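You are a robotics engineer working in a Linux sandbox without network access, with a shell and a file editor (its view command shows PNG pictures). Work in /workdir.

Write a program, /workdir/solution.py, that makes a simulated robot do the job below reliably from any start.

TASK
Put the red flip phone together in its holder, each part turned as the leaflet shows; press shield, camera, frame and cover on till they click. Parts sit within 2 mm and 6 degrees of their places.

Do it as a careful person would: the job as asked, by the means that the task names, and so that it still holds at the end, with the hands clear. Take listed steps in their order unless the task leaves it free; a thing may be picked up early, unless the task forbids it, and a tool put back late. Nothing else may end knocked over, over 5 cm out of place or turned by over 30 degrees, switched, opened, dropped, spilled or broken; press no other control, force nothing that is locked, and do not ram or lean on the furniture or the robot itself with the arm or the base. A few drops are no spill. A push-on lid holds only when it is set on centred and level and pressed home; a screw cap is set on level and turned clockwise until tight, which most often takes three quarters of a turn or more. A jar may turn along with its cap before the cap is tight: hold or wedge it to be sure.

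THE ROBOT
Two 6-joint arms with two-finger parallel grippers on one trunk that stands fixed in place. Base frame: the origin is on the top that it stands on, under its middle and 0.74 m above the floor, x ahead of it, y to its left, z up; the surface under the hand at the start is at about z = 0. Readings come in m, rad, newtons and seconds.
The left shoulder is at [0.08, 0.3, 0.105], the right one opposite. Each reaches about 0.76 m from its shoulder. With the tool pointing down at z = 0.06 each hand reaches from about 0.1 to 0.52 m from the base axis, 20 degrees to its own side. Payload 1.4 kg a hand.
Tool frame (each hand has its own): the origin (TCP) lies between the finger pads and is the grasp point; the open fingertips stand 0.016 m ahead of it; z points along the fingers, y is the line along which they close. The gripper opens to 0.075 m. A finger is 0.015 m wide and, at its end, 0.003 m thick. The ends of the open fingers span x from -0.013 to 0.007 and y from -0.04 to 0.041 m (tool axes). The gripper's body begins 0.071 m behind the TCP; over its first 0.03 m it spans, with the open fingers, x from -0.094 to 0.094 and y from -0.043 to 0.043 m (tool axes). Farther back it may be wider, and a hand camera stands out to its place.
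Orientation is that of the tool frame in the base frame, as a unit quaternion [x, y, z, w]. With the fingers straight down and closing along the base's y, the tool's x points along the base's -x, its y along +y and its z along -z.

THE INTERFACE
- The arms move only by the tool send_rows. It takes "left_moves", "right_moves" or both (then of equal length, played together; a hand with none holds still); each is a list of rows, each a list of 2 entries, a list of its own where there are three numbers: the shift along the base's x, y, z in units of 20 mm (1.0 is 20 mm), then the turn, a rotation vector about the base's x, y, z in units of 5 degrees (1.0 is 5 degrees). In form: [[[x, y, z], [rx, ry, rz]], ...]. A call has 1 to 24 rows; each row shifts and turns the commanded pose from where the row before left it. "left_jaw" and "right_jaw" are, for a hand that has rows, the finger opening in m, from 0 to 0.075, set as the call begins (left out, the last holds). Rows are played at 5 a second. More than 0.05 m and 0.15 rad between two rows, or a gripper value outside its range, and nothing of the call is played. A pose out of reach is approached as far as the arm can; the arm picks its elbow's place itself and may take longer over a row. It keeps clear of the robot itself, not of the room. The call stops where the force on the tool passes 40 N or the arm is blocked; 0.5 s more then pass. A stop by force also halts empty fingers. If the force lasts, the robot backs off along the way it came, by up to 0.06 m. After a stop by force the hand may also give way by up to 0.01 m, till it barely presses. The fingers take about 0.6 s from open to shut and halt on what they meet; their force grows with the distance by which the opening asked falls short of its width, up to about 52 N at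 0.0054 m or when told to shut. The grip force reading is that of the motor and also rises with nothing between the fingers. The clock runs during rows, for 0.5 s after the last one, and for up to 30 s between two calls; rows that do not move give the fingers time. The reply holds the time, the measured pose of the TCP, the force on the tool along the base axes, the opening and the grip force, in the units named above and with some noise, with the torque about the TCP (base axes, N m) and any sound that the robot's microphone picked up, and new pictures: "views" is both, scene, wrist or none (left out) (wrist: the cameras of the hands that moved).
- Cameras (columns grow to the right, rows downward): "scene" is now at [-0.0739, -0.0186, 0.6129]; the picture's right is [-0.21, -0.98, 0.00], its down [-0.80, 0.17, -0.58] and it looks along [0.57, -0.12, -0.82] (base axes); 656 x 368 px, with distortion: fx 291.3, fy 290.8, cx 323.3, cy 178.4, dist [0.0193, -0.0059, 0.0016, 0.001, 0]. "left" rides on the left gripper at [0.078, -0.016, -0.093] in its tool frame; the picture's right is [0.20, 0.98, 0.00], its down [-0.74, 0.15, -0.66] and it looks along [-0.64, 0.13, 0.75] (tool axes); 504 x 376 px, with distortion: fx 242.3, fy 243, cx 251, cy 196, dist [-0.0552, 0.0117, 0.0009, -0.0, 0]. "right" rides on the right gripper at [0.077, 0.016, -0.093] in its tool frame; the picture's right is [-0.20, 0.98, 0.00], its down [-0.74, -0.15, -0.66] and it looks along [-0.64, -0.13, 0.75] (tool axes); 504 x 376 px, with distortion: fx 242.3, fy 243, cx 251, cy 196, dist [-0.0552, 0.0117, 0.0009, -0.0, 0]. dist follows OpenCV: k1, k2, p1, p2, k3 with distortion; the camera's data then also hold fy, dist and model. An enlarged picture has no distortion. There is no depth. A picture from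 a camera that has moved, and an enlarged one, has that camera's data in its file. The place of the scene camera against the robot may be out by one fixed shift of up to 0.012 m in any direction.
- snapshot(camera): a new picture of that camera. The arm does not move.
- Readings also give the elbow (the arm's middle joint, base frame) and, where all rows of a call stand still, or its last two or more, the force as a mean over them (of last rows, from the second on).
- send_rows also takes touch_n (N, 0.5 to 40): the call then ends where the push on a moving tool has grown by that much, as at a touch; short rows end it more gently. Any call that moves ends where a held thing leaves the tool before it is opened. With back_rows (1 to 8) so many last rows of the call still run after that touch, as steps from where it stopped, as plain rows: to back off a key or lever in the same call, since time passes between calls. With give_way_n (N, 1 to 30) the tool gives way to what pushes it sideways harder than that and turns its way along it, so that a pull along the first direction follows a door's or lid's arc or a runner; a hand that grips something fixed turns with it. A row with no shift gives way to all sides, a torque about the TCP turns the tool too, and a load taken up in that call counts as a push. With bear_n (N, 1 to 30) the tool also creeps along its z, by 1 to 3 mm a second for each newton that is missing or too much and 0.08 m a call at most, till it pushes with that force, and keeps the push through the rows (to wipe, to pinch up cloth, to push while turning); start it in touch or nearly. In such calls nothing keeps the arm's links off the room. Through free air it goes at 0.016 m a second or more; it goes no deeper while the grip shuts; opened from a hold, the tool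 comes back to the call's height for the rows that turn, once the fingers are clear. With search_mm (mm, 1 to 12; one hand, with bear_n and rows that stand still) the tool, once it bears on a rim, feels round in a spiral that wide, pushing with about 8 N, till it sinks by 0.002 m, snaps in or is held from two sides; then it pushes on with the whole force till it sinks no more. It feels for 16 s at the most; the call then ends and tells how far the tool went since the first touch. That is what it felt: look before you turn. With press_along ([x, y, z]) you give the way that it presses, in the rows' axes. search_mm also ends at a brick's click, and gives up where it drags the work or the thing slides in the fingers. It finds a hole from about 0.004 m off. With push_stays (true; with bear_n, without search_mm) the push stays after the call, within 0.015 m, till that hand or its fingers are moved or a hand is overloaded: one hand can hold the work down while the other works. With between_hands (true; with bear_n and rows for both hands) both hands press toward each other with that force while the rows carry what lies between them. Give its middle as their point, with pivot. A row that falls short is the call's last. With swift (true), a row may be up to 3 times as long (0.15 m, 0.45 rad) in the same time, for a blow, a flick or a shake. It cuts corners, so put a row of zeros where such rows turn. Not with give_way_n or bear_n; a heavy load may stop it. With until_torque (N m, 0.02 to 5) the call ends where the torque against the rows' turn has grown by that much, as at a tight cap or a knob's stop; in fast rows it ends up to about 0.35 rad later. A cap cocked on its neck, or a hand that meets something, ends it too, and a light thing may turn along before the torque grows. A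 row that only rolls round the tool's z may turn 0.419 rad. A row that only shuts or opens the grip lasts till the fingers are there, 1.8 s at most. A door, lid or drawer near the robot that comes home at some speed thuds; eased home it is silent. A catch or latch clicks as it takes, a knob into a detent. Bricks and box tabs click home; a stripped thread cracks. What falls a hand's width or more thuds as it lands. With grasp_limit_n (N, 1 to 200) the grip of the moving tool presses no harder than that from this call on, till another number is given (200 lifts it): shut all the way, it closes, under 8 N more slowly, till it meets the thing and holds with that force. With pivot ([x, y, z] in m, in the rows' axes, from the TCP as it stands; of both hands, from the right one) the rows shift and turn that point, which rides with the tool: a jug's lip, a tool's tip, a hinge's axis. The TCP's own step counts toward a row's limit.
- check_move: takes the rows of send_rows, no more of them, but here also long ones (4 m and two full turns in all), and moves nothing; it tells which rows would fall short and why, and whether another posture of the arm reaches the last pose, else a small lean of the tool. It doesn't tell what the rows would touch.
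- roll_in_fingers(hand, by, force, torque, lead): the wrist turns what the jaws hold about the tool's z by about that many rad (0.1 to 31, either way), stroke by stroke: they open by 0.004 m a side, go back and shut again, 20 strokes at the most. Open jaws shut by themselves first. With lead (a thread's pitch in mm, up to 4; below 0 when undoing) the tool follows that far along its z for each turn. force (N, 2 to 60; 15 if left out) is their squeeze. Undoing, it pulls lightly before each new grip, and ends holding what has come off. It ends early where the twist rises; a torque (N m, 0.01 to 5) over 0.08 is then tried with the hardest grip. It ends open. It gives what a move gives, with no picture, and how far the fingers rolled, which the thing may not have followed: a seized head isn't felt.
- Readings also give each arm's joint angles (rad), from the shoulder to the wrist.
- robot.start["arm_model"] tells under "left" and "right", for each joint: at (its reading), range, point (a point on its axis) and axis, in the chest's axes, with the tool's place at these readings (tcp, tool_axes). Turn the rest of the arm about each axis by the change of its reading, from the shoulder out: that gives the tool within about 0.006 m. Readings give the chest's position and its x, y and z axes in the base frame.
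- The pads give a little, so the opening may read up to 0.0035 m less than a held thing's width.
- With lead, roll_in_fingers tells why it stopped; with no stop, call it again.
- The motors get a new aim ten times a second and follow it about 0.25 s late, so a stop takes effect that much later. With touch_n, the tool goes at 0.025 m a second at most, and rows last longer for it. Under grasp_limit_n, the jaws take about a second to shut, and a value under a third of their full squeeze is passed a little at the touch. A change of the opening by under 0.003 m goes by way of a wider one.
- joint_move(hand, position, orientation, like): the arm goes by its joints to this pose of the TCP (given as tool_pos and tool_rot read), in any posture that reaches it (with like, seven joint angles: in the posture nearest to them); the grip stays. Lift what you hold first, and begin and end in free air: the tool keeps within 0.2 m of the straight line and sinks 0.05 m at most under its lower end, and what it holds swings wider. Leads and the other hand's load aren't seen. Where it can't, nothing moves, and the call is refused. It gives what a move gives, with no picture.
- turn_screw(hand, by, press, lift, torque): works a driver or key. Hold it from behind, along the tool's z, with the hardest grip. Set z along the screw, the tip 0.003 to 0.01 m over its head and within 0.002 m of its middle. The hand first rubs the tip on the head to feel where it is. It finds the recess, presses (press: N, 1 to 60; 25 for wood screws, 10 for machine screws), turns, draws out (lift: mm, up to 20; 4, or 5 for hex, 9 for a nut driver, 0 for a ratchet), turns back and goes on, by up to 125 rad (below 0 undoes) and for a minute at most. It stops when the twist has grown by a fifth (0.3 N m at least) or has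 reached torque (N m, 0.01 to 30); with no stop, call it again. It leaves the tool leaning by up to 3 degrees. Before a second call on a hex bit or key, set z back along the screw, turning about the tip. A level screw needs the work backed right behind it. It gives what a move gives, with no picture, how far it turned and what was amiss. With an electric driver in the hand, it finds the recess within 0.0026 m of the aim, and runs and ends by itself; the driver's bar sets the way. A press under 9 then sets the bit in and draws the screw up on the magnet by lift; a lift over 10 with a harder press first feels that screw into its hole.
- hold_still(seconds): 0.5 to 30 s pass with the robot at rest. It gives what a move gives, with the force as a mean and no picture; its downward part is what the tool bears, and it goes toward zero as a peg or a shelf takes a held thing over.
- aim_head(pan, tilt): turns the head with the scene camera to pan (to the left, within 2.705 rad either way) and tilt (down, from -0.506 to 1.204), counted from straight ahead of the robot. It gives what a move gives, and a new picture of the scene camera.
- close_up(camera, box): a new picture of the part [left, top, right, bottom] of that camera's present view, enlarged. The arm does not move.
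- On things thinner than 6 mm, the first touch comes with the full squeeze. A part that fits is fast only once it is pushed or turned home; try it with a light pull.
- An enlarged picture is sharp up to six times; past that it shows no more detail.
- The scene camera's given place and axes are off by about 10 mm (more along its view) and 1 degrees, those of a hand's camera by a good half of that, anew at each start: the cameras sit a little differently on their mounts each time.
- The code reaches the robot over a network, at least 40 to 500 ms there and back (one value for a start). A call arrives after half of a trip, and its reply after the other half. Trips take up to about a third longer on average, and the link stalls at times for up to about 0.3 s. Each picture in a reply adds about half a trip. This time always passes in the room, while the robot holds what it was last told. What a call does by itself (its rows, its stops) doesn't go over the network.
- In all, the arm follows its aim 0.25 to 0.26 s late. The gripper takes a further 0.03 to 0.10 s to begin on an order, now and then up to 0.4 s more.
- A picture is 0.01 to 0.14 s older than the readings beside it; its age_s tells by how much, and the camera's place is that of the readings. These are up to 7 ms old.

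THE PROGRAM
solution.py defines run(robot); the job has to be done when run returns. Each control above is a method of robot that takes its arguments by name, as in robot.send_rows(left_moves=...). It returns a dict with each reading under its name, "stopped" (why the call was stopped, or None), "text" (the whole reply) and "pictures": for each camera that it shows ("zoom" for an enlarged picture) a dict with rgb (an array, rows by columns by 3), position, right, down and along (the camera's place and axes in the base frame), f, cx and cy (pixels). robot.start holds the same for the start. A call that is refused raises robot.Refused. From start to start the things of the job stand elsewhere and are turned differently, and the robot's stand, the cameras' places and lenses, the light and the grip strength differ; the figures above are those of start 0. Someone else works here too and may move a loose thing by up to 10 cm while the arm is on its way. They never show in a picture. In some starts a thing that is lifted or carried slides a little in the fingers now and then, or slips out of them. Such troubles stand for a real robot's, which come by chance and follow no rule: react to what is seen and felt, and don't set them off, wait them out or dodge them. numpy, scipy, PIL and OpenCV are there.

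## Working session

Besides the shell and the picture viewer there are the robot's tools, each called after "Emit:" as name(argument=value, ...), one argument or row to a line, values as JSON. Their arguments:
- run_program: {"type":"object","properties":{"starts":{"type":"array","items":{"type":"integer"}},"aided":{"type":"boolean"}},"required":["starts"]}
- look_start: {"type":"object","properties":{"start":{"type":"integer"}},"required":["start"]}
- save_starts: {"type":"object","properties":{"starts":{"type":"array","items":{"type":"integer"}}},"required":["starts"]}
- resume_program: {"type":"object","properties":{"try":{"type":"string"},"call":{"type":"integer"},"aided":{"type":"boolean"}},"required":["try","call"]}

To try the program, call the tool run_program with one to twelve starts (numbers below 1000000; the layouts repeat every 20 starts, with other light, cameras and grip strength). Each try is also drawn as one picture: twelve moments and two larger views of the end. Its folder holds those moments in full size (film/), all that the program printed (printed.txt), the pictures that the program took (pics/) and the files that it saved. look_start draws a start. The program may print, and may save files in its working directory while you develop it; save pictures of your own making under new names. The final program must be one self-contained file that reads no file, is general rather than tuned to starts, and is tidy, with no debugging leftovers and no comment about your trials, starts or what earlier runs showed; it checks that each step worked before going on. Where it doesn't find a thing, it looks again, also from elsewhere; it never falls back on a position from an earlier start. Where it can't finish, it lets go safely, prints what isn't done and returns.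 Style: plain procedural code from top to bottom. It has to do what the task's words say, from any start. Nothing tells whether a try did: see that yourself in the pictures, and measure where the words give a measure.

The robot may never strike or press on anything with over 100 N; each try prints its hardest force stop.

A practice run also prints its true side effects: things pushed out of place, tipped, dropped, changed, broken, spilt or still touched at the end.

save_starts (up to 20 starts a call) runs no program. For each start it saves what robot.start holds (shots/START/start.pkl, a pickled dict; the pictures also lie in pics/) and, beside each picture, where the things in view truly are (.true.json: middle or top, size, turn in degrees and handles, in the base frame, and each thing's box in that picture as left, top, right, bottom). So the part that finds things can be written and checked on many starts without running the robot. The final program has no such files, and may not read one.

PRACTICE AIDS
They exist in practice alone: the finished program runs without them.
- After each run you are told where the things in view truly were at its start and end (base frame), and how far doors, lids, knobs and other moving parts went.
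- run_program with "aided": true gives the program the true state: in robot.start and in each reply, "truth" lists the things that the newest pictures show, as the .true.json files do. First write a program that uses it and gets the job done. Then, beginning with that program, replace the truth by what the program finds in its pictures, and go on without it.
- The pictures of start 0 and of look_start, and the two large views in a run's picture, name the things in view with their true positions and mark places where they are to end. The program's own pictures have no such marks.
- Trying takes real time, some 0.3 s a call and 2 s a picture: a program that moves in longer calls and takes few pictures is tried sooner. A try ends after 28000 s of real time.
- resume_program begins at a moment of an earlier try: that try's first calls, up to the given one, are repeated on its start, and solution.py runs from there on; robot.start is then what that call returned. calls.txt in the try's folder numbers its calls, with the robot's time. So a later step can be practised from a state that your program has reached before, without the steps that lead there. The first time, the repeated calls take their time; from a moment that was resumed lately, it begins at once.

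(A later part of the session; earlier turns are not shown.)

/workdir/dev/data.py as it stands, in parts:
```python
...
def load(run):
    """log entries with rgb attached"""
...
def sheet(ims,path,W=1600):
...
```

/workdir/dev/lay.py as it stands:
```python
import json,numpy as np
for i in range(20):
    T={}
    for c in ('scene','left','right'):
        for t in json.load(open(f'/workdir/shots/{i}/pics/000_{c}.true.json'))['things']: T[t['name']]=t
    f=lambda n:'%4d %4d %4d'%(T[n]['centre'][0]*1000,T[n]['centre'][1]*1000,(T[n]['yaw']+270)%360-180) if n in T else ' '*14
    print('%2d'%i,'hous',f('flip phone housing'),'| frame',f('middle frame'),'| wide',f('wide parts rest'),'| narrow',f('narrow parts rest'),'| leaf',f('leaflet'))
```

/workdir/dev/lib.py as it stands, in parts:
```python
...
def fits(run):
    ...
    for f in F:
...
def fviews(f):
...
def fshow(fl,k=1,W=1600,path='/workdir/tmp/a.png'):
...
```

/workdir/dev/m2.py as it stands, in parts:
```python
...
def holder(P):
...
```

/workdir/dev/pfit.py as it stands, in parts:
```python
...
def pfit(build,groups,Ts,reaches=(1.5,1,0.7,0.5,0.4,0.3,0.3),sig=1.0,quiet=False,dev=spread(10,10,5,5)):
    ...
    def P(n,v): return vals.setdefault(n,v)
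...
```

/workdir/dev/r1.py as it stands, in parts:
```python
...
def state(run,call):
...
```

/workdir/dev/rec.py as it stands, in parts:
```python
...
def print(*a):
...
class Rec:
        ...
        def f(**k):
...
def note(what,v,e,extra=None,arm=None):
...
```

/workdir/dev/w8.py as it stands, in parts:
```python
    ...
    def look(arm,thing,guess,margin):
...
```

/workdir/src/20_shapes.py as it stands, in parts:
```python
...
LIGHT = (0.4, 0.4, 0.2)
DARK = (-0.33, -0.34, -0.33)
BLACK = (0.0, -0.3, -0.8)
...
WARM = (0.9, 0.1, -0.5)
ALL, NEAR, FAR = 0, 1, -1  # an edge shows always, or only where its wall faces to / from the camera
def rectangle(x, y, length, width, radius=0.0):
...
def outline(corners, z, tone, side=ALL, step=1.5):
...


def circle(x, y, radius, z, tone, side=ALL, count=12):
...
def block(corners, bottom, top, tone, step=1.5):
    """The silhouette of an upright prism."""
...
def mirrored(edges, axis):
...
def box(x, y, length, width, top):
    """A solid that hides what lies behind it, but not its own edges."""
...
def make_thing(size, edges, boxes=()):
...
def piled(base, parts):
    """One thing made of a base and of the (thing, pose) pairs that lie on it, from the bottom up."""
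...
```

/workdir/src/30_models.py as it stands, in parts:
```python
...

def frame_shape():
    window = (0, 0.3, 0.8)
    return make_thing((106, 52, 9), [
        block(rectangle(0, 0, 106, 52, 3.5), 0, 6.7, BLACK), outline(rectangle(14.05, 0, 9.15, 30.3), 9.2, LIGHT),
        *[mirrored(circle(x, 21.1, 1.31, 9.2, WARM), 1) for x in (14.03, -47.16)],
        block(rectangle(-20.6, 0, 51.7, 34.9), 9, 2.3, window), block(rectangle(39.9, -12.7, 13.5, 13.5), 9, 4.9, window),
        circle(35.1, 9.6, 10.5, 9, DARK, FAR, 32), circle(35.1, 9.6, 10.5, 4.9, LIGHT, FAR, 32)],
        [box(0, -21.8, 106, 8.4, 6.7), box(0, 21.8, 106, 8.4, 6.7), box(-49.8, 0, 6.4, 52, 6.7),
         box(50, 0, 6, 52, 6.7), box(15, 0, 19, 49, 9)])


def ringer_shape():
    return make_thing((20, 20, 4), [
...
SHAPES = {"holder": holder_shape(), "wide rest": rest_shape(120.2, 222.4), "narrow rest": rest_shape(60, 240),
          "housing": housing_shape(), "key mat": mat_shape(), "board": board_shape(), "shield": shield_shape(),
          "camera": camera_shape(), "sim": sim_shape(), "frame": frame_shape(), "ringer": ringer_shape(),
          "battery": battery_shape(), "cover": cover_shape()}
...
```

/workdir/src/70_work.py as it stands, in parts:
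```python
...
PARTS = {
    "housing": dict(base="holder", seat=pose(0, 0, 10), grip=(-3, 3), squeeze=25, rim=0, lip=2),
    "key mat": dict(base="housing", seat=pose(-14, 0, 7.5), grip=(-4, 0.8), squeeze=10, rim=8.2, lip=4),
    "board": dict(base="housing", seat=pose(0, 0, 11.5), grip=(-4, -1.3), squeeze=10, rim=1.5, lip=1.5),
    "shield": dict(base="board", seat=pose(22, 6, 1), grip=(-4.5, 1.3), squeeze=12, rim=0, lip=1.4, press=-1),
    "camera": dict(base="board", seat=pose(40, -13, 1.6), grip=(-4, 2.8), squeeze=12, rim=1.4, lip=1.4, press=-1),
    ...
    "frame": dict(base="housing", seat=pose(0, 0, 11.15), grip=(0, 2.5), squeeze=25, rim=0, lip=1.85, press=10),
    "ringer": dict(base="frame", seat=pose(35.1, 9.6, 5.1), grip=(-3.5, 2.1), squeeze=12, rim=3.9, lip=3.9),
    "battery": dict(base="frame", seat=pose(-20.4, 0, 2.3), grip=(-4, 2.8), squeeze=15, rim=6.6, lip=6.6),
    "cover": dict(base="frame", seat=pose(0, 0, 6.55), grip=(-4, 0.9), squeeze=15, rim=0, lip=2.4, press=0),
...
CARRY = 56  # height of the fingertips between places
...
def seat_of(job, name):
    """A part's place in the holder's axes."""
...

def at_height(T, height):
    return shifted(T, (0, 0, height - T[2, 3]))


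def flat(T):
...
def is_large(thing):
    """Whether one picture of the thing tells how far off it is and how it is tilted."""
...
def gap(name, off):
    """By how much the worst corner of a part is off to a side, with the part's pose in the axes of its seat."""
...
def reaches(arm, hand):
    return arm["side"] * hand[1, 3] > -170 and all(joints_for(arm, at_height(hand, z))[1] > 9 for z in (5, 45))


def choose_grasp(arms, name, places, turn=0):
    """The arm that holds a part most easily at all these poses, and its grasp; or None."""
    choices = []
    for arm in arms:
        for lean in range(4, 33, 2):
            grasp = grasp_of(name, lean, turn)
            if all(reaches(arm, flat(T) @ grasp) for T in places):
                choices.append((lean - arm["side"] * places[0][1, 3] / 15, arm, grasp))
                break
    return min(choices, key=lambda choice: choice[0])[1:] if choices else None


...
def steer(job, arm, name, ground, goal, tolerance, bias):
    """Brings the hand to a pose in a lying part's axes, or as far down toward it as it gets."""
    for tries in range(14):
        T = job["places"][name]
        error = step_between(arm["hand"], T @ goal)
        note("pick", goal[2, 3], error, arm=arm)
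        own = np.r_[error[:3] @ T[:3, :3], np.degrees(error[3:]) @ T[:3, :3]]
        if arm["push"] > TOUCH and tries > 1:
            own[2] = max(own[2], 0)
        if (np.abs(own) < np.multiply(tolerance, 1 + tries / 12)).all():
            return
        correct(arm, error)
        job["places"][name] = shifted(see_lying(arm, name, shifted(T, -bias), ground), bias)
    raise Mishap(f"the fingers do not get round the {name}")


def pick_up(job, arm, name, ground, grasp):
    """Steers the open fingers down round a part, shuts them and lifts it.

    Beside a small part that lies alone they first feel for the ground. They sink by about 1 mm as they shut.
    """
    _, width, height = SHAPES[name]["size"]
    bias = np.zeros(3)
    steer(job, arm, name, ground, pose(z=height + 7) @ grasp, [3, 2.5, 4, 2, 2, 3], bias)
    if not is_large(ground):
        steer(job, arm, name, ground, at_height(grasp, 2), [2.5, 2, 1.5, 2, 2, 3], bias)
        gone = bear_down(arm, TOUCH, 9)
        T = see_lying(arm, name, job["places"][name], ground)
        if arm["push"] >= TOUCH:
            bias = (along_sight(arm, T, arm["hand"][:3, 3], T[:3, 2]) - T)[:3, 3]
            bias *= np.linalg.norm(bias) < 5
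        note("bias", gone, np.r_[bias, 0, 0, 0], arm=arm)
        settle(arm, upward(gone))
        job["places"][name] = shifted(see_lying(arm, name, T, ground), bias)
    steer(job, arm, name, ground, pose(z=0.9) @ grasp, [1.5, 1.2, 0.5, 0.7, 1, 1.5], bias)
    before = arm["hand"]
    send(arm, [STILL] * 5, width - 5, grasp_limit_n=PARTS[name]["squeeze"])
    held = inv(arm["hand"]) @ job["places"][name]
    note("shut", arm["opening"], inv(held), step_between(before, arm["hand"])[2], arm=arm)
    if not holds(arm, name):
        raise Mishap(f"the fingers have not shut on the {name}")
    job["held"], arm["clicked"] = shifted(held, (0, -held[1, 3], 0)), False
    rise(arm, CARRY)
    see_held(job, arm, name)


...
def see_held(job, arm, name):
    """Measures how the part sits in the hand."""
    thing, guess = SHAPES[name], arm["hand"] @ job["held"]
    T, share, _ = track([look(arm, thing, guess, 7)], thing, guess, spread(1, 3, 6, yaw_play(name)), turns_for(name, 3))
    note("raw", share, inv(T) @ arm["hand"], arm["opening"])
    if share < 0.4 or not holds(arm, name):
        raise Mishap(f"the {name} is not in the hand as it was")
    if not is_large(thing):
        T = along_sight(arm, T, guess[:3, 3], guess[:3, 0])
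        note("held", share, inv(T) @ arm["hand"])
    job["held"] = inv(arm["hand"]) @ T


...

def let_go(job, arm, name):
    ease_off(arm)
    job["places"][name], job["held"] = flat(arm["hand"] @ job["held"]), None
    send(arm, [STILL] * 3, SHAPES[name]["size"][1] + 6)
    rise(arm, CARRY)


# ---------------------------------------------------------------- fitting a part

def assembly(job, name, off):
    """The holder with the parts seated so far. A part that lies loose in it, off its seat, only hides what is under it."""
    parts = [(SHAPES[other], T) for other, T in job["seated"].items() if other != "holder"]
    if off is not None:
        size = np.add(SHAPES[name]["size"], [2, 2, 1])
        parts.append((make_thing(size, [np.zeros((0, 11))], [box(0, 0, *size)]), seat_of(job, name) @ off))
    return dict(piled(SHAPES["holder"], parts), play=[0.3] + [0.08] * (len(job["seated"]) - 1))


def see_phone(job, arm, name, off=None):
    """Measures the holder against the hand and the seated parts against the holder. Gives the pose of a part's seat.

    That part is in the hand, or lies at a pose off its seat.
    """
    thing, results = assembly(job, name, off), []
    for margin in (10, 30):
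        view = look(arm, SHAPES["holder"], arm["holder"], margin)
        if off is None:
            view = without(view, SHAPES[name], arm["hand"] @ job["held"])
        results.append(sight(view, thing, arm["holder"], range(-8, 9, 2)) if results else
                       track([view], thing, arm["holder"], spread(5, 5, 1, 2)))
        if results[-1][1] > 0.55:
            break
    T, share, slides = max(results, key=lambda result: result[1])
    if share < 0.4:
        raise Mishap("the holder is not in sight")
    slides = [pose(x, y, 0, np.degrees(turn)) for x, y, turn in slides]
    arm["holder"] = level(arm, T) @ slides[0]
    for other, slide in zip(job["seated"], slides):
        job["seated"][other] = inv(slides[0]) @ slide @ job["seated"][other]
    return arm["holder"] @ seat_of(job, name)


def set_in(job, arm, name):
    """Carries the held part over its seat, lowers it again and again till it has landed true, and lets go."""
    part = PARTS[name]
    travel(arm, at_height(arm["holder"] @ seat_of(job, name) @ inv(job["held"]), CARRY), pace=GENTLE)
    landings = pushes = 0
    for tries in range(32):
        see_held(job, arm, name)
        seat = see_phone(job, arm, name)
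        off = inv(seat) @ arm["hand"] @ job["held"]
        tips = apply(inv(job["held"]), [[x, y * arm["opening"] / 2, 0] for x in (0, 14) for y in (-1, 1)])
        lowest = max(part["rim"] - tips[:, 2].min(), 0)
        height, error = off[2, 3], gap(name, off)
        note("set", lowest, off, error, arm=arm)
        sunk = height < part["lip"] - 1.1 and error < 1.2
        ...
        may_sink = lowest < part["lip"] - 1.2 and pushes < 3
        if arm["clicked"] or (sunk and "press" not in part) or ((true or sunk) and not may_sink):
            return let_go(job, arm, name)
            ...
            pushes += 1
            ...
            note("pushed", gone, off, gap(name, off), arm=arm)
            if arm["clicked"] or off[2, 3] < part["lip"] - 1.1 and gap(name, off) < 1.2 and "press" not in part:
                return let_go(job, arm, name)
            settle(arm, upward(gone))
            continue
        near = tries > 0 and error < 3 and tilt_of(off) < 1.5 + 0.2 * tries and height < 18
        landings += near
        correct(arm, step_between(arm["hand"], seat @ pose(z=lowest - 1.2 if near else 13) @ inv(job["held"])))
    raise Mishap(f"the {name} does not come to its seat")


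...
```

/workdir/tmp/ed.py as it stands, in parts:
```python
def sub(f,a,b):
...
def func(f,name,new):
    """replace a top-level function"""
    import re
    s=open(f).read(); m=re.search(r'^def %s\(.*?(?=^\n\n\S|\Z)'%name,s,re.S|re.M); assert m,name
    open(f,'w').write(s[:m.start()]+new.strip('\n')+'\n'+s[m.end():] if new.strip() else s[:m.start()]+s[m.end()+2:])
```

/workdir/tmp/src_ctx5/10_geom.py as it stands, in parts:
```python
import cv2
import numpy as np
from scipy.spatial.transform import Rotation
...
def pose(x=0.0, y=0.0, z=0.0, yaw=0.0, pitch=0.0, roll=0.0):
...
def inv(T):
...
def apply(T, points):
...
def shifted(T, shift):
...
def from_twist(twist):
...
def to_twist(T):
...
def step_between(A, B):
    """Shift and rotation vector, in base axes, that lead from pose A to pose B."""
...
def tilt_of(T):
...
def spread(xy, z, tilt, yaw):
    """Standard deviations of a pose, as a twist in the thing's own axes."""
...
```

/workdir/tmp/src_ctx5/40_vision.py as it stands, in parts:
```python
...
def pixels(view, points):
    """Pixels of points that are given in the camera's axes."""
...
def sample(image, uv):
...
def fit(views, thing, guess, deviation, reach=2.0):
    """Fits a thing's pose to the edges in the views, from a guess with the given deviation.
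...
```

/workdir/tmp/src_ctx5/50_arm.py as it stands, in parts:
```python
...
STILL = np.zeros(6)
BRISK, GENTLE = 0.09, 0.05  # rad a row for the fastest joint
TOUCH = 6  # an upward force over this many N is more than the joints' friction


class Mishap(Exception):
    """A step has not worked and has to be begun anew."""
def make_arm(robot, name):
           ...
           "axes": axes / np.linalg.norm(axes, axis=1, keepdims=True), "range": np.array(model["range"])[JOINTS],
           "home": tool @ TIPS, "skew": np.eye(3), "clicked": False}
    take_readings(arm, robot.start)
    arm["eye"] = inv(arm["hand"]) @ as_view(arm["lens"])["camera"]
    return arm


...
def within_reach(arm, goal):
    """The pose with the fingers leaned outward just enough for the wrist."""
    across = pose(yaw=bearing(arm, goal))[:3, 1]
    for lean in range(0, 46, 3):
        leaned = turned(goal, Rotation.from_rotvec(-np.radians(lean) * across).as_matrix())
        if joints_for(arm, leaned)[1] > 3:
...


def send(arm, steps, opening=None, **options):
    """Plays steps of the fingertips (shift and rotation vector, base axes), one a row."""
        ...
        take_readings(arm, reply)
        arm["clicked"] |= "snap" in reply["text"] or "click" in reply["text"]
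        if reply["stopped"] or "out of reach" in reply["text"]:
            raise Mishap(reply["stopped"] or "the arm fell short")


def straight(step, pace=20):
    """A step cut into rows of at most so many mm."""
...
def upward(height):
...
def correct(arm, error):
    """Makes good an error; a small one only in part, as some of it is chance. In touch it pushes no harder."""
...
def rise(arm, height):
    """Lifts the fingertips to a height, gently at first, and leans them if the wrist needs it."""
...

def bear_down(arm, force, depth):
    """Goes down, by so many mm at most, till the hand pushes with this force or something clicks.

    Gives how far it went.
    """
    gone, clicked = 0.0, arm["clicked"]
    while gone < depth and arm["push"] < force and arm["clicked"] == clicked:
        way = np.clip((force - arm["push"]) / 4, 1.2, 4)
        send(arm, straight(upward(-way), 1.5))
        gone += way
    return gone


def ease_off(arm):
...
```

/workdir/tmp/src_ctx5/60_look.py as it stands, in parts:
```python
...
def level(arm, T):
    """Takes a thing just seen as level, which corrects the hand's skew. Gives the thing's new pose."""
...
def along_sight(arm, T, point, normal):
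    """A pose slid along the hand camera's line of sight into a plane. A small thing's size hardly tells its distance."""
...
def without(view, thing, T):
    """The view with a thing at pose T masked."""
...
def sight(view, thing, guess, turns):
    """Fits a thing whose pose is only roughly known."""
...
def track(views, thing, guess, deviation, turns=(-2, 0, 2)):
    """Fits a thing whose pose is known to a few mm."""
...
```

View /workdir/tmp/a.png

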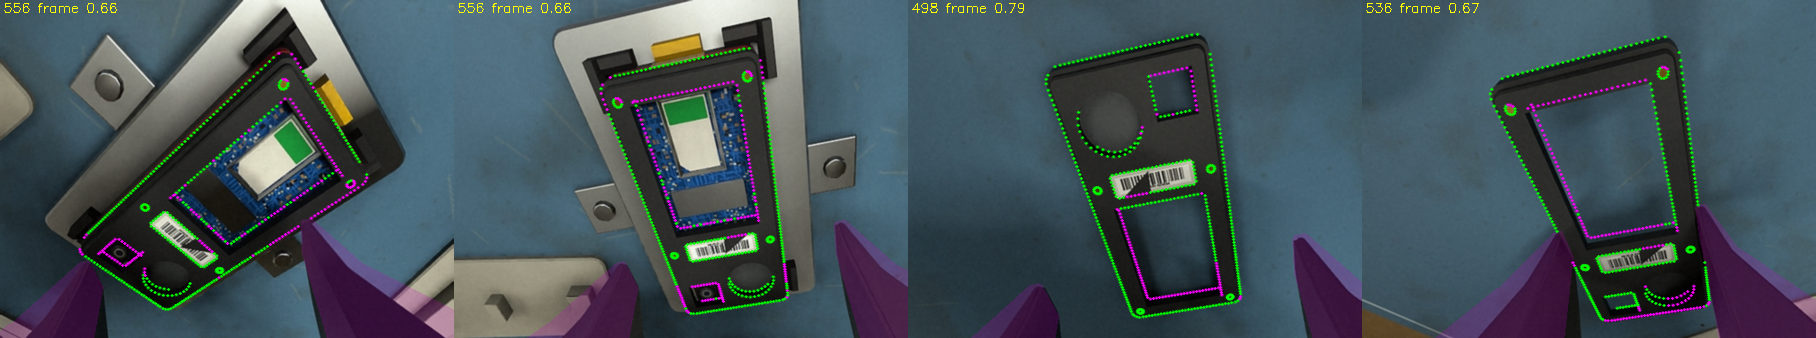

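```bash
cd /workdir/dev; cat > w10.py <<'E'
from pfit import *
D=[]
for run in sorted(glob.glob('/workdir/runs/023_*')):
    F=[f for f in fits(run) if f['thing']['size']==(106,52,9) and f['share']>0.55]
    D+=[f for f in F if len(f['views'])==2][:1]+F[1:4:2]+[f for f in F if f['dev'][0]==1][0:4]
def frame(P):
    window = (0, 0.3, 0.8)
    return make_thing((106, 52, 9), [
        outline(rectangle(0, 0, 106, 52, 3.5), 0, BLACK,NEAR), outline(rectangle(0, 0, P('L',106), P('W',52), 3.5), P('zs',6.7), BLACK,FAR), outline(rectangle(P('lx',14.05), 0, P('ll',9.15), P('lw',30.3)), P('lz',9.2), LIGHT),
        *[mirrored(circle(x, P('sy',21.1), P('sr',1.31), P('sz',9.2), WARM), 1) for x in (P('s1',14.03), P('s2',-47.16))],
        block(rectangle(P('wx',-20.6), 0, P('wl',51.3), P('ww',35.2)), P('wt',9), P('wb',3.5), window), block(rectangle(P('cx',39.9), P('cy',-12.7), P('cl',13.5), P('cl',13.5)), P('ct',9), P('cb',4.9), window),
        circle(P('rx',35.1), P('ry',9.6), P('rr',10.5), P('rt',9), DARK, FAR, 32), circle(P('rx',35.1), P('ry',9.6), P('rr',10.5), P('rb',4.9), LIGHT, FAR, 32)],
        [box(0, -21.8, 105.6, 8, 6.3), box(0, 21.8, 105.6, 8, 6.3), box(-49.8, 0, 6, 51.6, 6.3), box(50, 0, 5.6, 51.6, 6.3), box(15, 0, 18.4, 49, 8.6)])
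th,Ts,v=pfit(frame,[fviews(f) for f in D],[f['T'] for f in D],reaches=(2,1.5,1.5,1,0.7,0.5,0.4,0.3),quiet=True)
print(len(D),{k:round(float(x),2) for k,x in v.items()})
print(np.round([[f['share'],fit(fviews(f),th,T,spread(3,3,3,3),1)[1]] for f,T in zip(D,Ts)],2).T)
fshow([dict(f,thing=th,T=T) for f,T in zip(D,Ts)][5:10],k=0.8,W=1850)
E
python3 w10.py
```

```text
52 {'L': 106.72, 'W': 51.66, 'zs': 7.11, 'lx': 14.02, 'll': 9.23, 'lw': 30.3, 'lz': 9.27, 's1': 14.02, 's2': -47.04, 'sy': 21.09, 'sr': 1.26, 'sz': 9.22, 'wx': -20.05, 'wl': 50.6, 'ww': 35.04, 'wt': 8.82, 'wb': 5.41, 'cx': 39.95, 'cy': -13.02, 'cl': 14.19, 'ct': 9.25, 'cb': 4.53, 'rx': 35.03, 'ry': 9.57, 'rr': 10.49, 'rt': 9.04, 'rb': 5.02}
[[0.83 0.76 0.73 0.66 0.79 0.73 0.75 0.67 0.6  0.63 0.61 0.76 0.73 0.72 0.7  0.66 0.61 0.62 0.72 0.6  0.68 0.68 0.65 0.56 0.64 0.81 0.74 0.77 0.69 0.68 0.62 0.58 0.79 0.78 0.75 0.71 0.69 0.65 0.64
  0.72 0.67 0.71 0.68 0.68 0.67 0.63 0.87 0.76 0.71 0.62 0.68 0.63]
 [0.89 0.83 0.93 0.72 0.91 0.8  0.96 0.91 0.75 0.64 0.67 0.87 0.88 0.97 0.9  0.79 0.76 0.66 0.81 0.77 0.9  0.91 0.76 0.64 0.73 0.86 0.8  0.96 0.87 0.86 0.75 0.62 0.92 0.87 0.97 0.96 0.9  0.82 0.64
  0.84 0.8  0.89 0.95 0.9  0.83 0.68 0.87 0.89 0.96 0.85 0.76 0.71]]
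```

View /workdir/tmp/a.png

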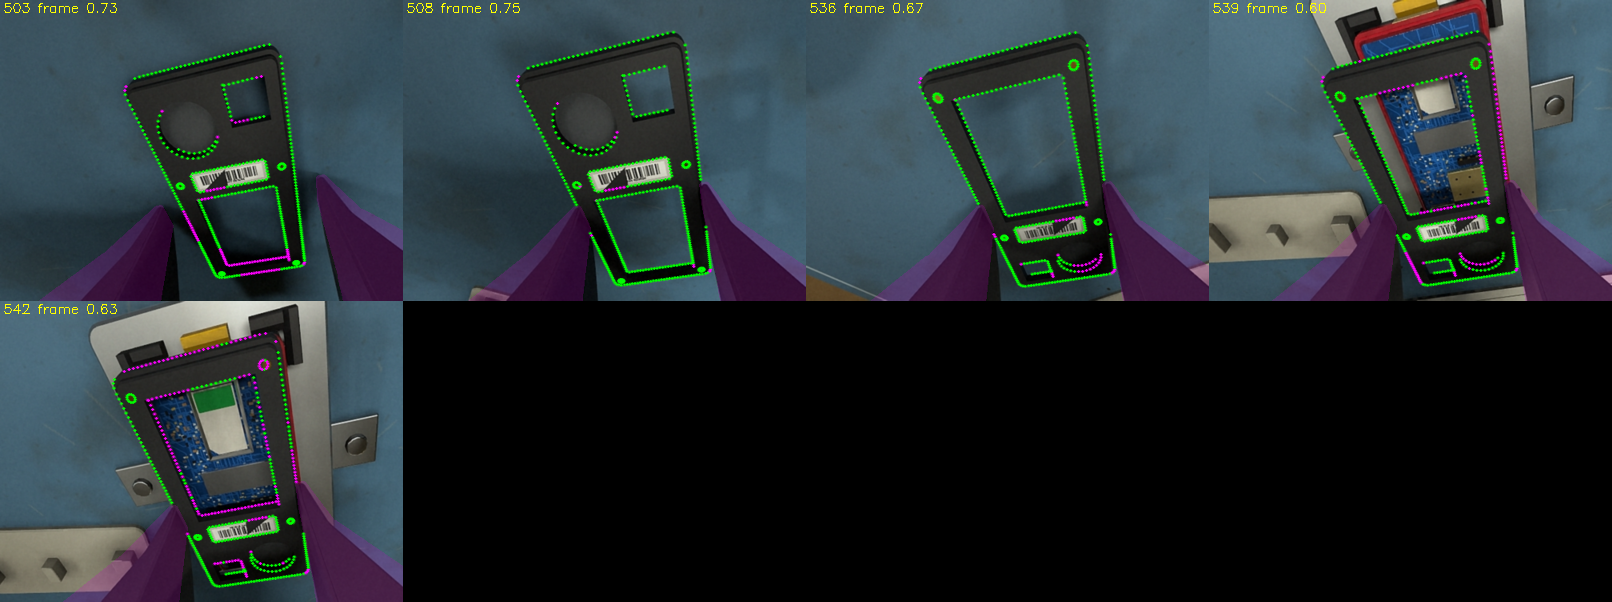

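```bash
cd /workdir && python3 - <<'E'
import sys; sys.path.insert(0,'/workdir/tmp')
from ed import *
func('src/30_models.py','frame_shape','''
def frame_shape():
    window = (0, 0.3, 0.8)
    return make_thing((106, 52, 9), [
        outline(rectangle(0, 0, 106, 52, 3.5), 0, BLACK, NEAR), outline(rectangle(0, 0, 106.7, 51.7, 3.5), 7.1, BLACK, FAR),
        outline(rectangle(14.02, 0, 9.23, 30.3), 9.27, LIGHT),
        *[mirrored(circle(x, 21.09, 1.26, 9.22, WARM), 1) for x in (14.02, -47.04)],
        block(rectangle(-20.05, 0, 50.6, 35.04), 8.82, 5.41, window), block(rectangle(39.95, -13, 14.2, 14.2), 9.25, 4.53, window),
        circle(35.03, 9.57, 10.49, 9.04, DARK, FAR, 32), circle(35.03, 9.57, 10.49, 5.02, LIGHT, FAR, 32)],
        [box(0, -21.8, 106, 8.4, 6.7), box(0, 21.8, 106, 8.4, 6.7), box(-49.8, 0, 6.4, 52, 6.7),
         box(50.2, 0, 5.6, 52, 6.7), box(15, 0, 19, 49, 9)])
''')
f='src/50_arm.py'
sub(f,'''TOUCH = 6  # an upward force over this many N is more than the joints' friction
''','''TOUCH = 6  # an upward force over this many N is more than the joints' friction
WRIST = 3  # this joint's command runs far ahead of its reading, so it cannot use all its range
''')
sub(f,'''"skew": np.eye(3), "clicked": False}
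''','''"skew": np.eye(3), "sounds": []}
    arm["range"][WRIST] *= 0.93
''')
sub(f,'''    for lean in range(0, 46, 3):
        leaned''','''    for lean in range(50):
        leaned''')
sub(f,'''        arm["clicked"] |= "snap" in reply["text"] or "click" in reply["text"]
        if reply["stopped"] or "out of reach" in reply["text"]:
            raise Mishap(reply["stopped"] or "the arm fell short")
''','''        arm["sounds"] += re.findall("snap|click|pop", reply.get("heard") or "")
        if "out of reach" in reply["text"]:
            arm["range"][WRIST, 1] = max(arm["range"][WRIST, 1] - 0.03, 1.3)
            raise Mishap("the arm fell short")
        if reply["stopped"]:
            raise Mishap(reply["stopped"])


def clicked(arm):
    """Whether more latches were heard to take than to pop open."""
    return len(arm["sounds"]) > 2 * arm["sounds"].count("pop")
''')
func(f,'bear_down','''
def bear_down(arm, force, depth):
    """Goes down, by so many mm at most, till the hand pushes with this force or something clicks.

    Gives how far it went.
    """
    gone, sounds = 0.0, len(arm["sounds"])
    while gone < depth and arm["push"] < force and len(arm["sounds"]) == sounds:
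        way = np.clip((force - arm["push"]) / 4, 1.2, 4)
        send(arm, straight(upward(-way), 1.5) + [STILL])
        gone += way
    return gone
''')
sub('src/10_geom.py','import cv2\n','import re\n\nimport cv2\n')
f='src/70_work.py'
sub(f,'seat=pose(35.1, 9.6, 5.1)','seat=pose(35.05, 9.57, 5.1)')
sub(f,'seat=pose(-20.4, 0, 2.3)','seat=pose(-20.15, 0, 2.3)')
sub(f,'[1] > 9 for z in (5, 45))','[1] > 7.5 for z in (5, 45))')
sub(f,'for lean in range(4, 33, 2):','for lean in range(4, 39, 2):')
sub(f,'''        error = step_between(arm["hand"], T @ goal)
''','''        error = step_between(arm["hand"], within_reach(arm, T @ goal))
''')
sub(f,'''    job["held"], arm["clicked"] = shifted(held, (0, -held[1, 3], 0)), False
''','''    job["held"] = shifted(held, (0, -held[1, 3], 0))
    forget_sounds(job)
''')
sub(f,'''    if not is_large(thing):
        T = along_sight(arm, T, guess[:3, 3], guess[:3, 0])
        note("held", share, inv(T) @ arm["hand"])
''','')
sub(f,'''def at_height(T, height):''','''def lodge(job, name, T):
    """Notes a part as seated at a pose in the holder's axes, as far as the play of its seat allows."""
    play = 0.15 if "press" in PARTS[name] else 0.6
    limit = play * np.array([1, 1, 0, 0, 0, 2.4 / SHAPES[name]["size"][0]])
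    seat = seat_of(job, name)
    job["seated"][name] = seat @ from_twist(np.clip(to_twist(inv(seat) @ T), -limit, limit))


def latched(arm, name):
    return "press" in PARTS[name] and clicked(arm)


def forget_sounds(job):
    for arm in job["arms"]:
        job["popped"] |= "pop" in arm["sounds"]
        arm["sounds"] = []


def at_height(T, height):''')
func(f,'let_go','''
def let_go(job, arm, name):
    if not latched(arm, name):
        ease_off(arm)
    job["places"][name], job["held"] = flat(arm["hand"] @ job["held"]), None
    send(arm, [STILL] * 3, SHAPES[name]["size"][1] + 6)
    rise(arm, CARRY)
''')
sub(f,'''    return dict(piled(SHAPES["holder"], parts), play=[0.3] + [0.08] * (len(job["seated"]) - 1))
''','''    return piled(SHAPES["holder"], parts)
''')
func(f,'see_phone','''
def see_phone(job, arm, name, off=None):
    """Measures the holder against the hand and the seated parts against the holder. Gives the pose of a part's seat.

    That part is in the hand, or lies at a pose off its seat.
    """
    rigid, results = assembly(job, name, off), []
    loose = dict(rigid, play=[0.3] + [0.08] * (len(job["seated"]) - 1))
    for margin in (10, 30):
        view = look(arm, SHAPES["holder"], arm["holder"], margin)
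        if off is None:
            view = without(view, SHAPES[name], arm["hand"] @ job["held"])
        if results:
            T = sight(view, rigid, arm["holder"], range(-8, 9, 2))[0]
        else:
            T = track([view], rigid, arm["holder"], spread(5, 5, 1, 2))[0]
        results.append(fit([view], loose, flat(T), spread(5, 5, 1, 2), 1.4))
        if results[-1][1] > 0.55:
            break
    T, share, slides = max(results, key=lambda result: result[1])
    if share < 0.4:
        raise Mishap("the holder is not in sight")
    slides = [pose(x, y, 0, np.degrees(turn)) for x, y, turn in slides]
    arm["holder"] = level(arm, T) @ slides[0]
    for other, slide in zip(PARTS, slides[1:]):
        lodge(job, other, inv(slides[0]) @ slide @ job["seated"][other])
    return arm["holder"] @ seat_of(job, name)
''')
sub(f,'results.append(fit([view], loose, flat(T),','results.append(fit([view], loose, T,')
sub(f,'''        if arm["clicked"] or (sunk and''','''        if latched(arm, name) or (sunk and''')
sub(f,'''            if arm["clicked"] or off[2, 3] < part["lip"] - 1.1 and gap(name, off) < 1.2 and "press" not in part:
''','''            if latched(arm, name) or off[2, 3] < home and gap(name, off) < 1.2:
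''')
sub(f,'''        if latched(arm, name) or (sunk and "press" not in part) or''','''        if latched(arm, name) or (height < home and error < 1.2) or''')
sub(f,'''    landings = pushes = 0
''','''    home = 0.4 if "press" in part else part["lip"] - 1.1
    landings = pushes = 0
''')
sub(f,'''        near = tries > 0 and error < 3 and tilt_of(off) < 1.5 + 0.2 * tries and height < 18
        landings += near
        correct(arm, step_between(arm["hand"], seat @ pose(z=lowest - 1.2 if near else 13) @ inv(job["held"])))
''','''        aim = at_height(inv(seat) @ within_reach(arm, seat @ inv(job["held"])) @ job["held"], 0)
        aim[:3, 3] = 0
        near = tries > 0 and error < 3 and tilt_of(inv(aim) @ off) < 1.5 + 0.2 * tries and height < 18
        landings += near
        correct(arm, step_between(arm["hand"], seat @ at_height(aim, lowest - 1.2 if near else 13) @ inv(job["held"])))
''')
sub(f,'aim = at_height(inv(seat) @ within_reach(arm, seat @ inv(job["held"])) @ job["held"], 0)','aim = inv(seat) @ within_reach(arm, seat @ inv(job["held"])) @ job["held"]')
E
sed -n '/^def set_in/,/^def inspect/p' src/70_work.py; grep -E "^(3[3-9][0-9]|40[0-9]) " runs/023_start2/out.txt | cut -c1-110 | sed -n 8,60p
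```

```text
def set_in(job, arm, name):
    """Carries the held part over its seat, lowers it again and again till it has landed true, and lets go."""
    part = PARTS[name]
    travel(arm, at_height(arm["holder"] @ seat_of(job, name) @ inv(job["held"]), CARRY), pace=GENTLE)
    home = 0.4 if "press" in part else part["lip"] - 1.1
    landings = pushes = 0
    for tries in range(32):
        see_held(job, arm, name)
        seat = see_phone(job, arm, name)
        off = inv(seat) @ arm["hand"] @ job["held"]
        tips = apply(inv(job["held"]), [[x, y * arm["opening"] / 2, 0] for x in (0, 14) for y in (-1, 1)])
        lowest = max(part["rim"] - tips[:, 2].min(), 0)
        height, error = off[2, 3], gap(name, off)
        note("set", lowest, off, error, arm=arm)
        sunk = height < part["lip"] - 1.1 and error < 1.2
        true = lowest - 2.3 < height < max(lowest, part["lip"]) + 0.8 and error < 0.3 + 0.025 * landings
        may_sink = lowest < part["lip"] - 1.2 and pushes < 3
        if latched(arm, name) or (height < home and error < 1.2) or ((true or sunk) and not may_sink):
            return let_go(job, arm, name)
        if may_sink and (sunk or height < part["lip"] + 1.5 and error < 0.55):
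            gone = bear_down(arm, 15, 9) if "press" in part else bear_down(arm, TOUCH, 4)
            pushes += 1
            off = inv(see_phone(job, arm, name)) @ arm["hand"] @ job["held"]
            note("pushed", gone, off, gap(name, off), arm=arm)
            if latched(arm, name) or off[2, 3] < home and gap(name, off) < 1.2:
                return let_go(job, arm, name)
            settle(arm, upward(gone))
            continue
        aim = inv(seat) @ within_reach(arm, seat @ inv(job["held"])) @ job["held"]
        aim[:3, 3] = 0
        near = tries > 0 and error < 3 and tilt_of(inv(aim) @ off) < 1.5 + 0.2 * tries and height < 18
        landings += near
        correct(arm, step_between(arm["hand"], seat @ at_height(aim, lowest - 1.2 if near else 13) @ inv(job["held"])))
    raise Mishap(f"the {name} does not come to its seat")


def inspect(job, arm, name):
345 result 0.96 [0.37 -0.35 0.53 | -0.70 0.99 -0.13] 0.39
345 == done sim wall 908 cpu 70 sim 658.2
353 rest 0.84 [261.62 157.70 0.00 | 0.00 0.00 -27.50]
353 rest 0.86 [361.50 -288.00 0.00 | 0.00 0.00 1.50]
353 lead 0.73 [228.85 -437.32 6.00 | 0.00 0.00 156.00]
355 alone 0.27 [273.08 -431.88 27.05 | -1.85 -5.20 175.62]
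355 lead 0.41 [303.66 234.96 6.00 | 0.00 0.00 -28.50]
364 rest 0.78 [261.62 157.70 0.00 | 0.00 0.00 -27.50]
364 rest 0.46 [361.50 -286.50 0.00 | 0.00 0.00 -0.00]
364 lead 0.73 [223.01 -342.45 6.00 | 0.00 0.00 150.00]
367 alone 0.88 [239.35 -331.20 1.10 | -2.83 -0.96 146.44]
368 closer 0.83 [239.11 -331.12 1.39 | -2.62 -0.53 146.35]
368 grasp right 0.00 [0.00 0.00 2.50 | 6.28 -0.00 179.89]
369 pick 18.50 [17.55 10.13 -37.69 | -0.43 -2.27 -3.14] Fz-1 s0.83
371 pick 18.50 [-0.85 0.87 -1.13 | 0.51 -0.62 0.13] Fz2 s0.77
371 pick 3.40 [-0.26 1.04 -16.22 | 0.51 -0.62 0.13] Fz2 s0.77
373 pick 3.40 [-1.44 0.05 -0.66 | 0.27 0.41 0.16] Fz3 s0.76
375 pick 3.40 [-1.57 0.37 -0.14 | -0.01 -0.05 0.27] Fz2 s0.74
376 shut 51.00 [-1.52 -0.47 2.89 | 6.32 -0.41 179.72] -0.60 Fz3 s0.74
378 raw 0.73 [-1.19 0.11 2.58 | 4.76 -0.83 179.35] 51.00
378 put down 0.00 [422.69 -367.70 1.20 | 0.00 0.00 60.00]
389 alone 0.82 [425.60 -357.30 7.12 | 18.27 8.60 58.69]
390 closer 0.82 [425.60 -357.30 7.30 | 18.30 8.60 58.71]
390 grasp right 0.00 [0.00 0.00 2.50 | 0.00 -4.00 0.00]
391 pick 18.50 [7.84 9.83 -33.27 | 11.20 15.66 0.41] Fz1 s0.82
392    ! send_rows ['right hand out of reach, approached as far as the arm can: row 5 (row 5: joint 4 at its e
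392 PRINT frame: the arm fell short
395    ! send_rows ['right hand out of reach, approached as far as the arm can: row 3 (row 3: joint 4 at its e
395 PRINT frame: the arm fell short
396    ! send_rows ['right hand out of reach, approached as far as the arm can: row 3 (row 3: joint 4 at its e
396 PRINT frame: the arm fell short
399    ! send_rows ['right hand out of reach, approached as far as the arm can: row 2 (row 2: joint 4 at its e
399 PRINT frame: the arm fell short
402 alone 0.80 [425.51 -357.10 7.85 | 18.25 8.73 58.90]
403 closer 0.79 [424.96 -356.92 8.01 | 18.44 8.75 58.92]
403 grasp right 0.00 [0.00 0.00 2.50 | 0.00 -4.00 0.00]
404 pick 18.50 [-8.72 -21.86 -32.10 | 10.55 16.79 -0.13] Fz-2 s0.79
405    ! send_rows ['right hand out of reach, approached as far as the arm can: row 5 (row 5: joint 4 at its e
405 PRINT frame: the arm fell short
408    ! send_rows ['right hand out of reach, approached as far as the arm can: row 2 (row 2: joint 4 at its e
408 PRINT frame: the arm fell short
409    ! send_rows ['right hand out of reach, approached as far as the arm can: row 3 (row 3: joint 4 at its e
409 PRINT frame: the arm fell short
```

```bash
cd /workdir/dev; ls ../runs/023_start2/survey*.jpg; python3 - <<'E'
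from lib import *
from r1 import state
job=state('/workdir/runs/023_start2',379); im=job['survey']['image']; im=cv2.imdecode(im,1)
cv2.imwrite('/workdir/tmp/a.png',cv2.resize(im[:,:,::-1],None,fx=0.55,fy=0.55,interpolation=cv2.INTER_AREA))
E
python3 lay.py | head -24
```

```text
../runs/023_start2/survey0.jpg
../runs/023_start2/survey1.jpg
../runs/023_start2/survey2.jpg
../runs/023_start2/survey3.jpg
 0 hous  221   77  -95 | frame  123 -116 -136 | wide  410  240   -9 | narrow  376 -203    1 | leaf  621   39    1
 1 hous  225   14  120 | frame  175 -183 -148 | wide  285  250   27 | narrow  403 -161  -11 | leaf  616  -29   -2
 2 hous  188 -167  169 | frame  236 -424  156 | wide  270  161  -28 | narrow  365 -275    0 | leaf  518   -4    2
 3 hous  189  -69  169 | frame  335 -169   23 | wide  402  211  -14 | narrow  465 -225    0 | leaf  624  -23   -1
 4 hous  223   -1   99 | frame  246 -309  112 | wide  376  277   18 | narrow  433 -160  -16 | leaf  616    0   -2
 5 hous  201   73   -2 | frame  273 -260  179 | wide  364  210   -4 | narrow  402 -231    1 | leaf  568    1    1
 6 hous  146   69 -149 | frame  276  -74  -94 | wide  338  278    8 | narrow  384 -125    5 | leaf  569   59   -2
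 7 hous  229   44  127 | frame  307 -210  -17 | wide  310  270    3 | narrow  446 -232   -8 | leaf  626   81   -1
 8 hous  224   -7   62 | frame  258 -230  153 | wide  269  269  -33 | narrow  405 -137  -20 | leaf  615  110    1
 9 hous  228  -77   18 | frame  249 -214  -14 | wide  332  217   26 | narrow  432 -250  -10 | leaf  617  -47    0
10 hous  192 -162  124 | frame  393 -355 -158 | wide  262  239   27 | narrow  364 -164    7 | leaf  529   30    0
11 hous  283  -91   76 | frame  294 -299  158 | wide  285  235   22 | narrow  456 -192    7 | leaf  629   30    0
12 hous  245  123   80 | frame  252 -299   92 | wide  411  233  -10 | narrow  463 -186    1 | leaf  612   37   -1
13 hous  288 -138   20 | frame  214   41  -72 | wide  296  266    6 | narrow  425 -202    0 | leaf  622   16    1
14 hous  285  -26  -91 | frame  276 -203 -167 | wide  334  288   36 | narrow  440 -146    7 | leaf  614   68    2
15 hous  297 -131 -170 | frame  188   12   30 | wide  381  309  -11 | narrow  466 -110    1 | leaf  616  143    2
16 hous  465 -303 -176 | frame  206  -39  -69 | wide  259  287   21 | narrow  388 -115   -5 | leaf  579   80    0
17 hous  192   85   56 | frame  280  -61  -30 | wide  425  287    5 | narrow  454 -120   -2 | leaf  622   95   -1
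18 hous  196  -33  123 | frame  294 -236   69 | wide  309  283   26 | narrow  413 -107    3 | leaf  569   39    0
19 hous  265 -316  166 | frame  228 -189  -86 | wide  247  169   18 | narrow  414 -267    0 | leaf  571  -58    1
```

View /workdir/tmp/a.png

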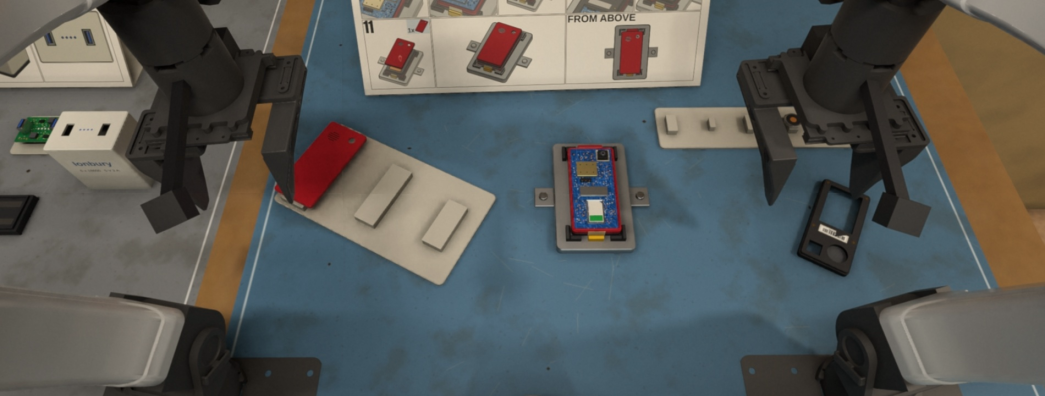

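```bash
cd /workdir/dev; cat > w11.py <<'E'
from lib import *
ims=[]
fs=[f for r in ('t2','15','21','23','24','28','30','36','39','t9') for f in sorted(glob.glob('/workdir/runs/023_*%s/survey*.pkl'%r))[:3 if r=='t2' else 1]]
for f in fs:
    view=pickle.load(open(f,'rb')); view['image']=cv2.imread(f[:-3]+'jpg')[:,:,::-1].astype(np.float32)
    grid = np.stack(np.broadcast_arrays(np.arange(60, 520, 4)[:, None], np.arange(-480, 480, 4), 0), -1)
    top = sample(cv2.GaussianBlur(view["image"], (0, 0), 2), pixels(view, apply(inv(view["camera"]), grid)))
    hue = top / top.sum(2, keepdims=True).clip(1)
    old = np.linalg.norm(hue - np.median(hue, (0, 1)), axis=2) < 0.06
    blue=hue[...,2]-hue[...,0]; lo,hi=np.percentile(blue,[25,85]); new=blue>(lo+hi)/2
    print(f[-16:],'%.2f %.2f'%(lo,hi),end='; ')
    ims.append(np.clip(top*0.7+old[...,None]*[90,0,0]+new[...,None]*[0,90,0],0,255).astype(np.uint8)[::-1,::-1])
sheet(ims,'/workdir/tmp/a.png',1450)
E
python3 w11.py
```

```text
art2/survey0.pkl -0.06 0.14; art2/survey1.pkl -0.06 0.14; art2/survey2.pkl -0.06 0.14; rt15/survey0.pkl -0.06 0.14; rt21/survey0.pkl -0.07 0.13; rt23/survey0.pkl -0.03 0.15; rt24/survey0.pkl -0.04 0.14; rt28/survey0.pkl -0.07 0.14; rt30/survey0.pkl -0.05 0.16; rt36/survey0.pkl -0.05 0.14; rt39/survey0.pkl -0.04 0.14; art9/survey0.pkl -0.01 0.17; 
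```

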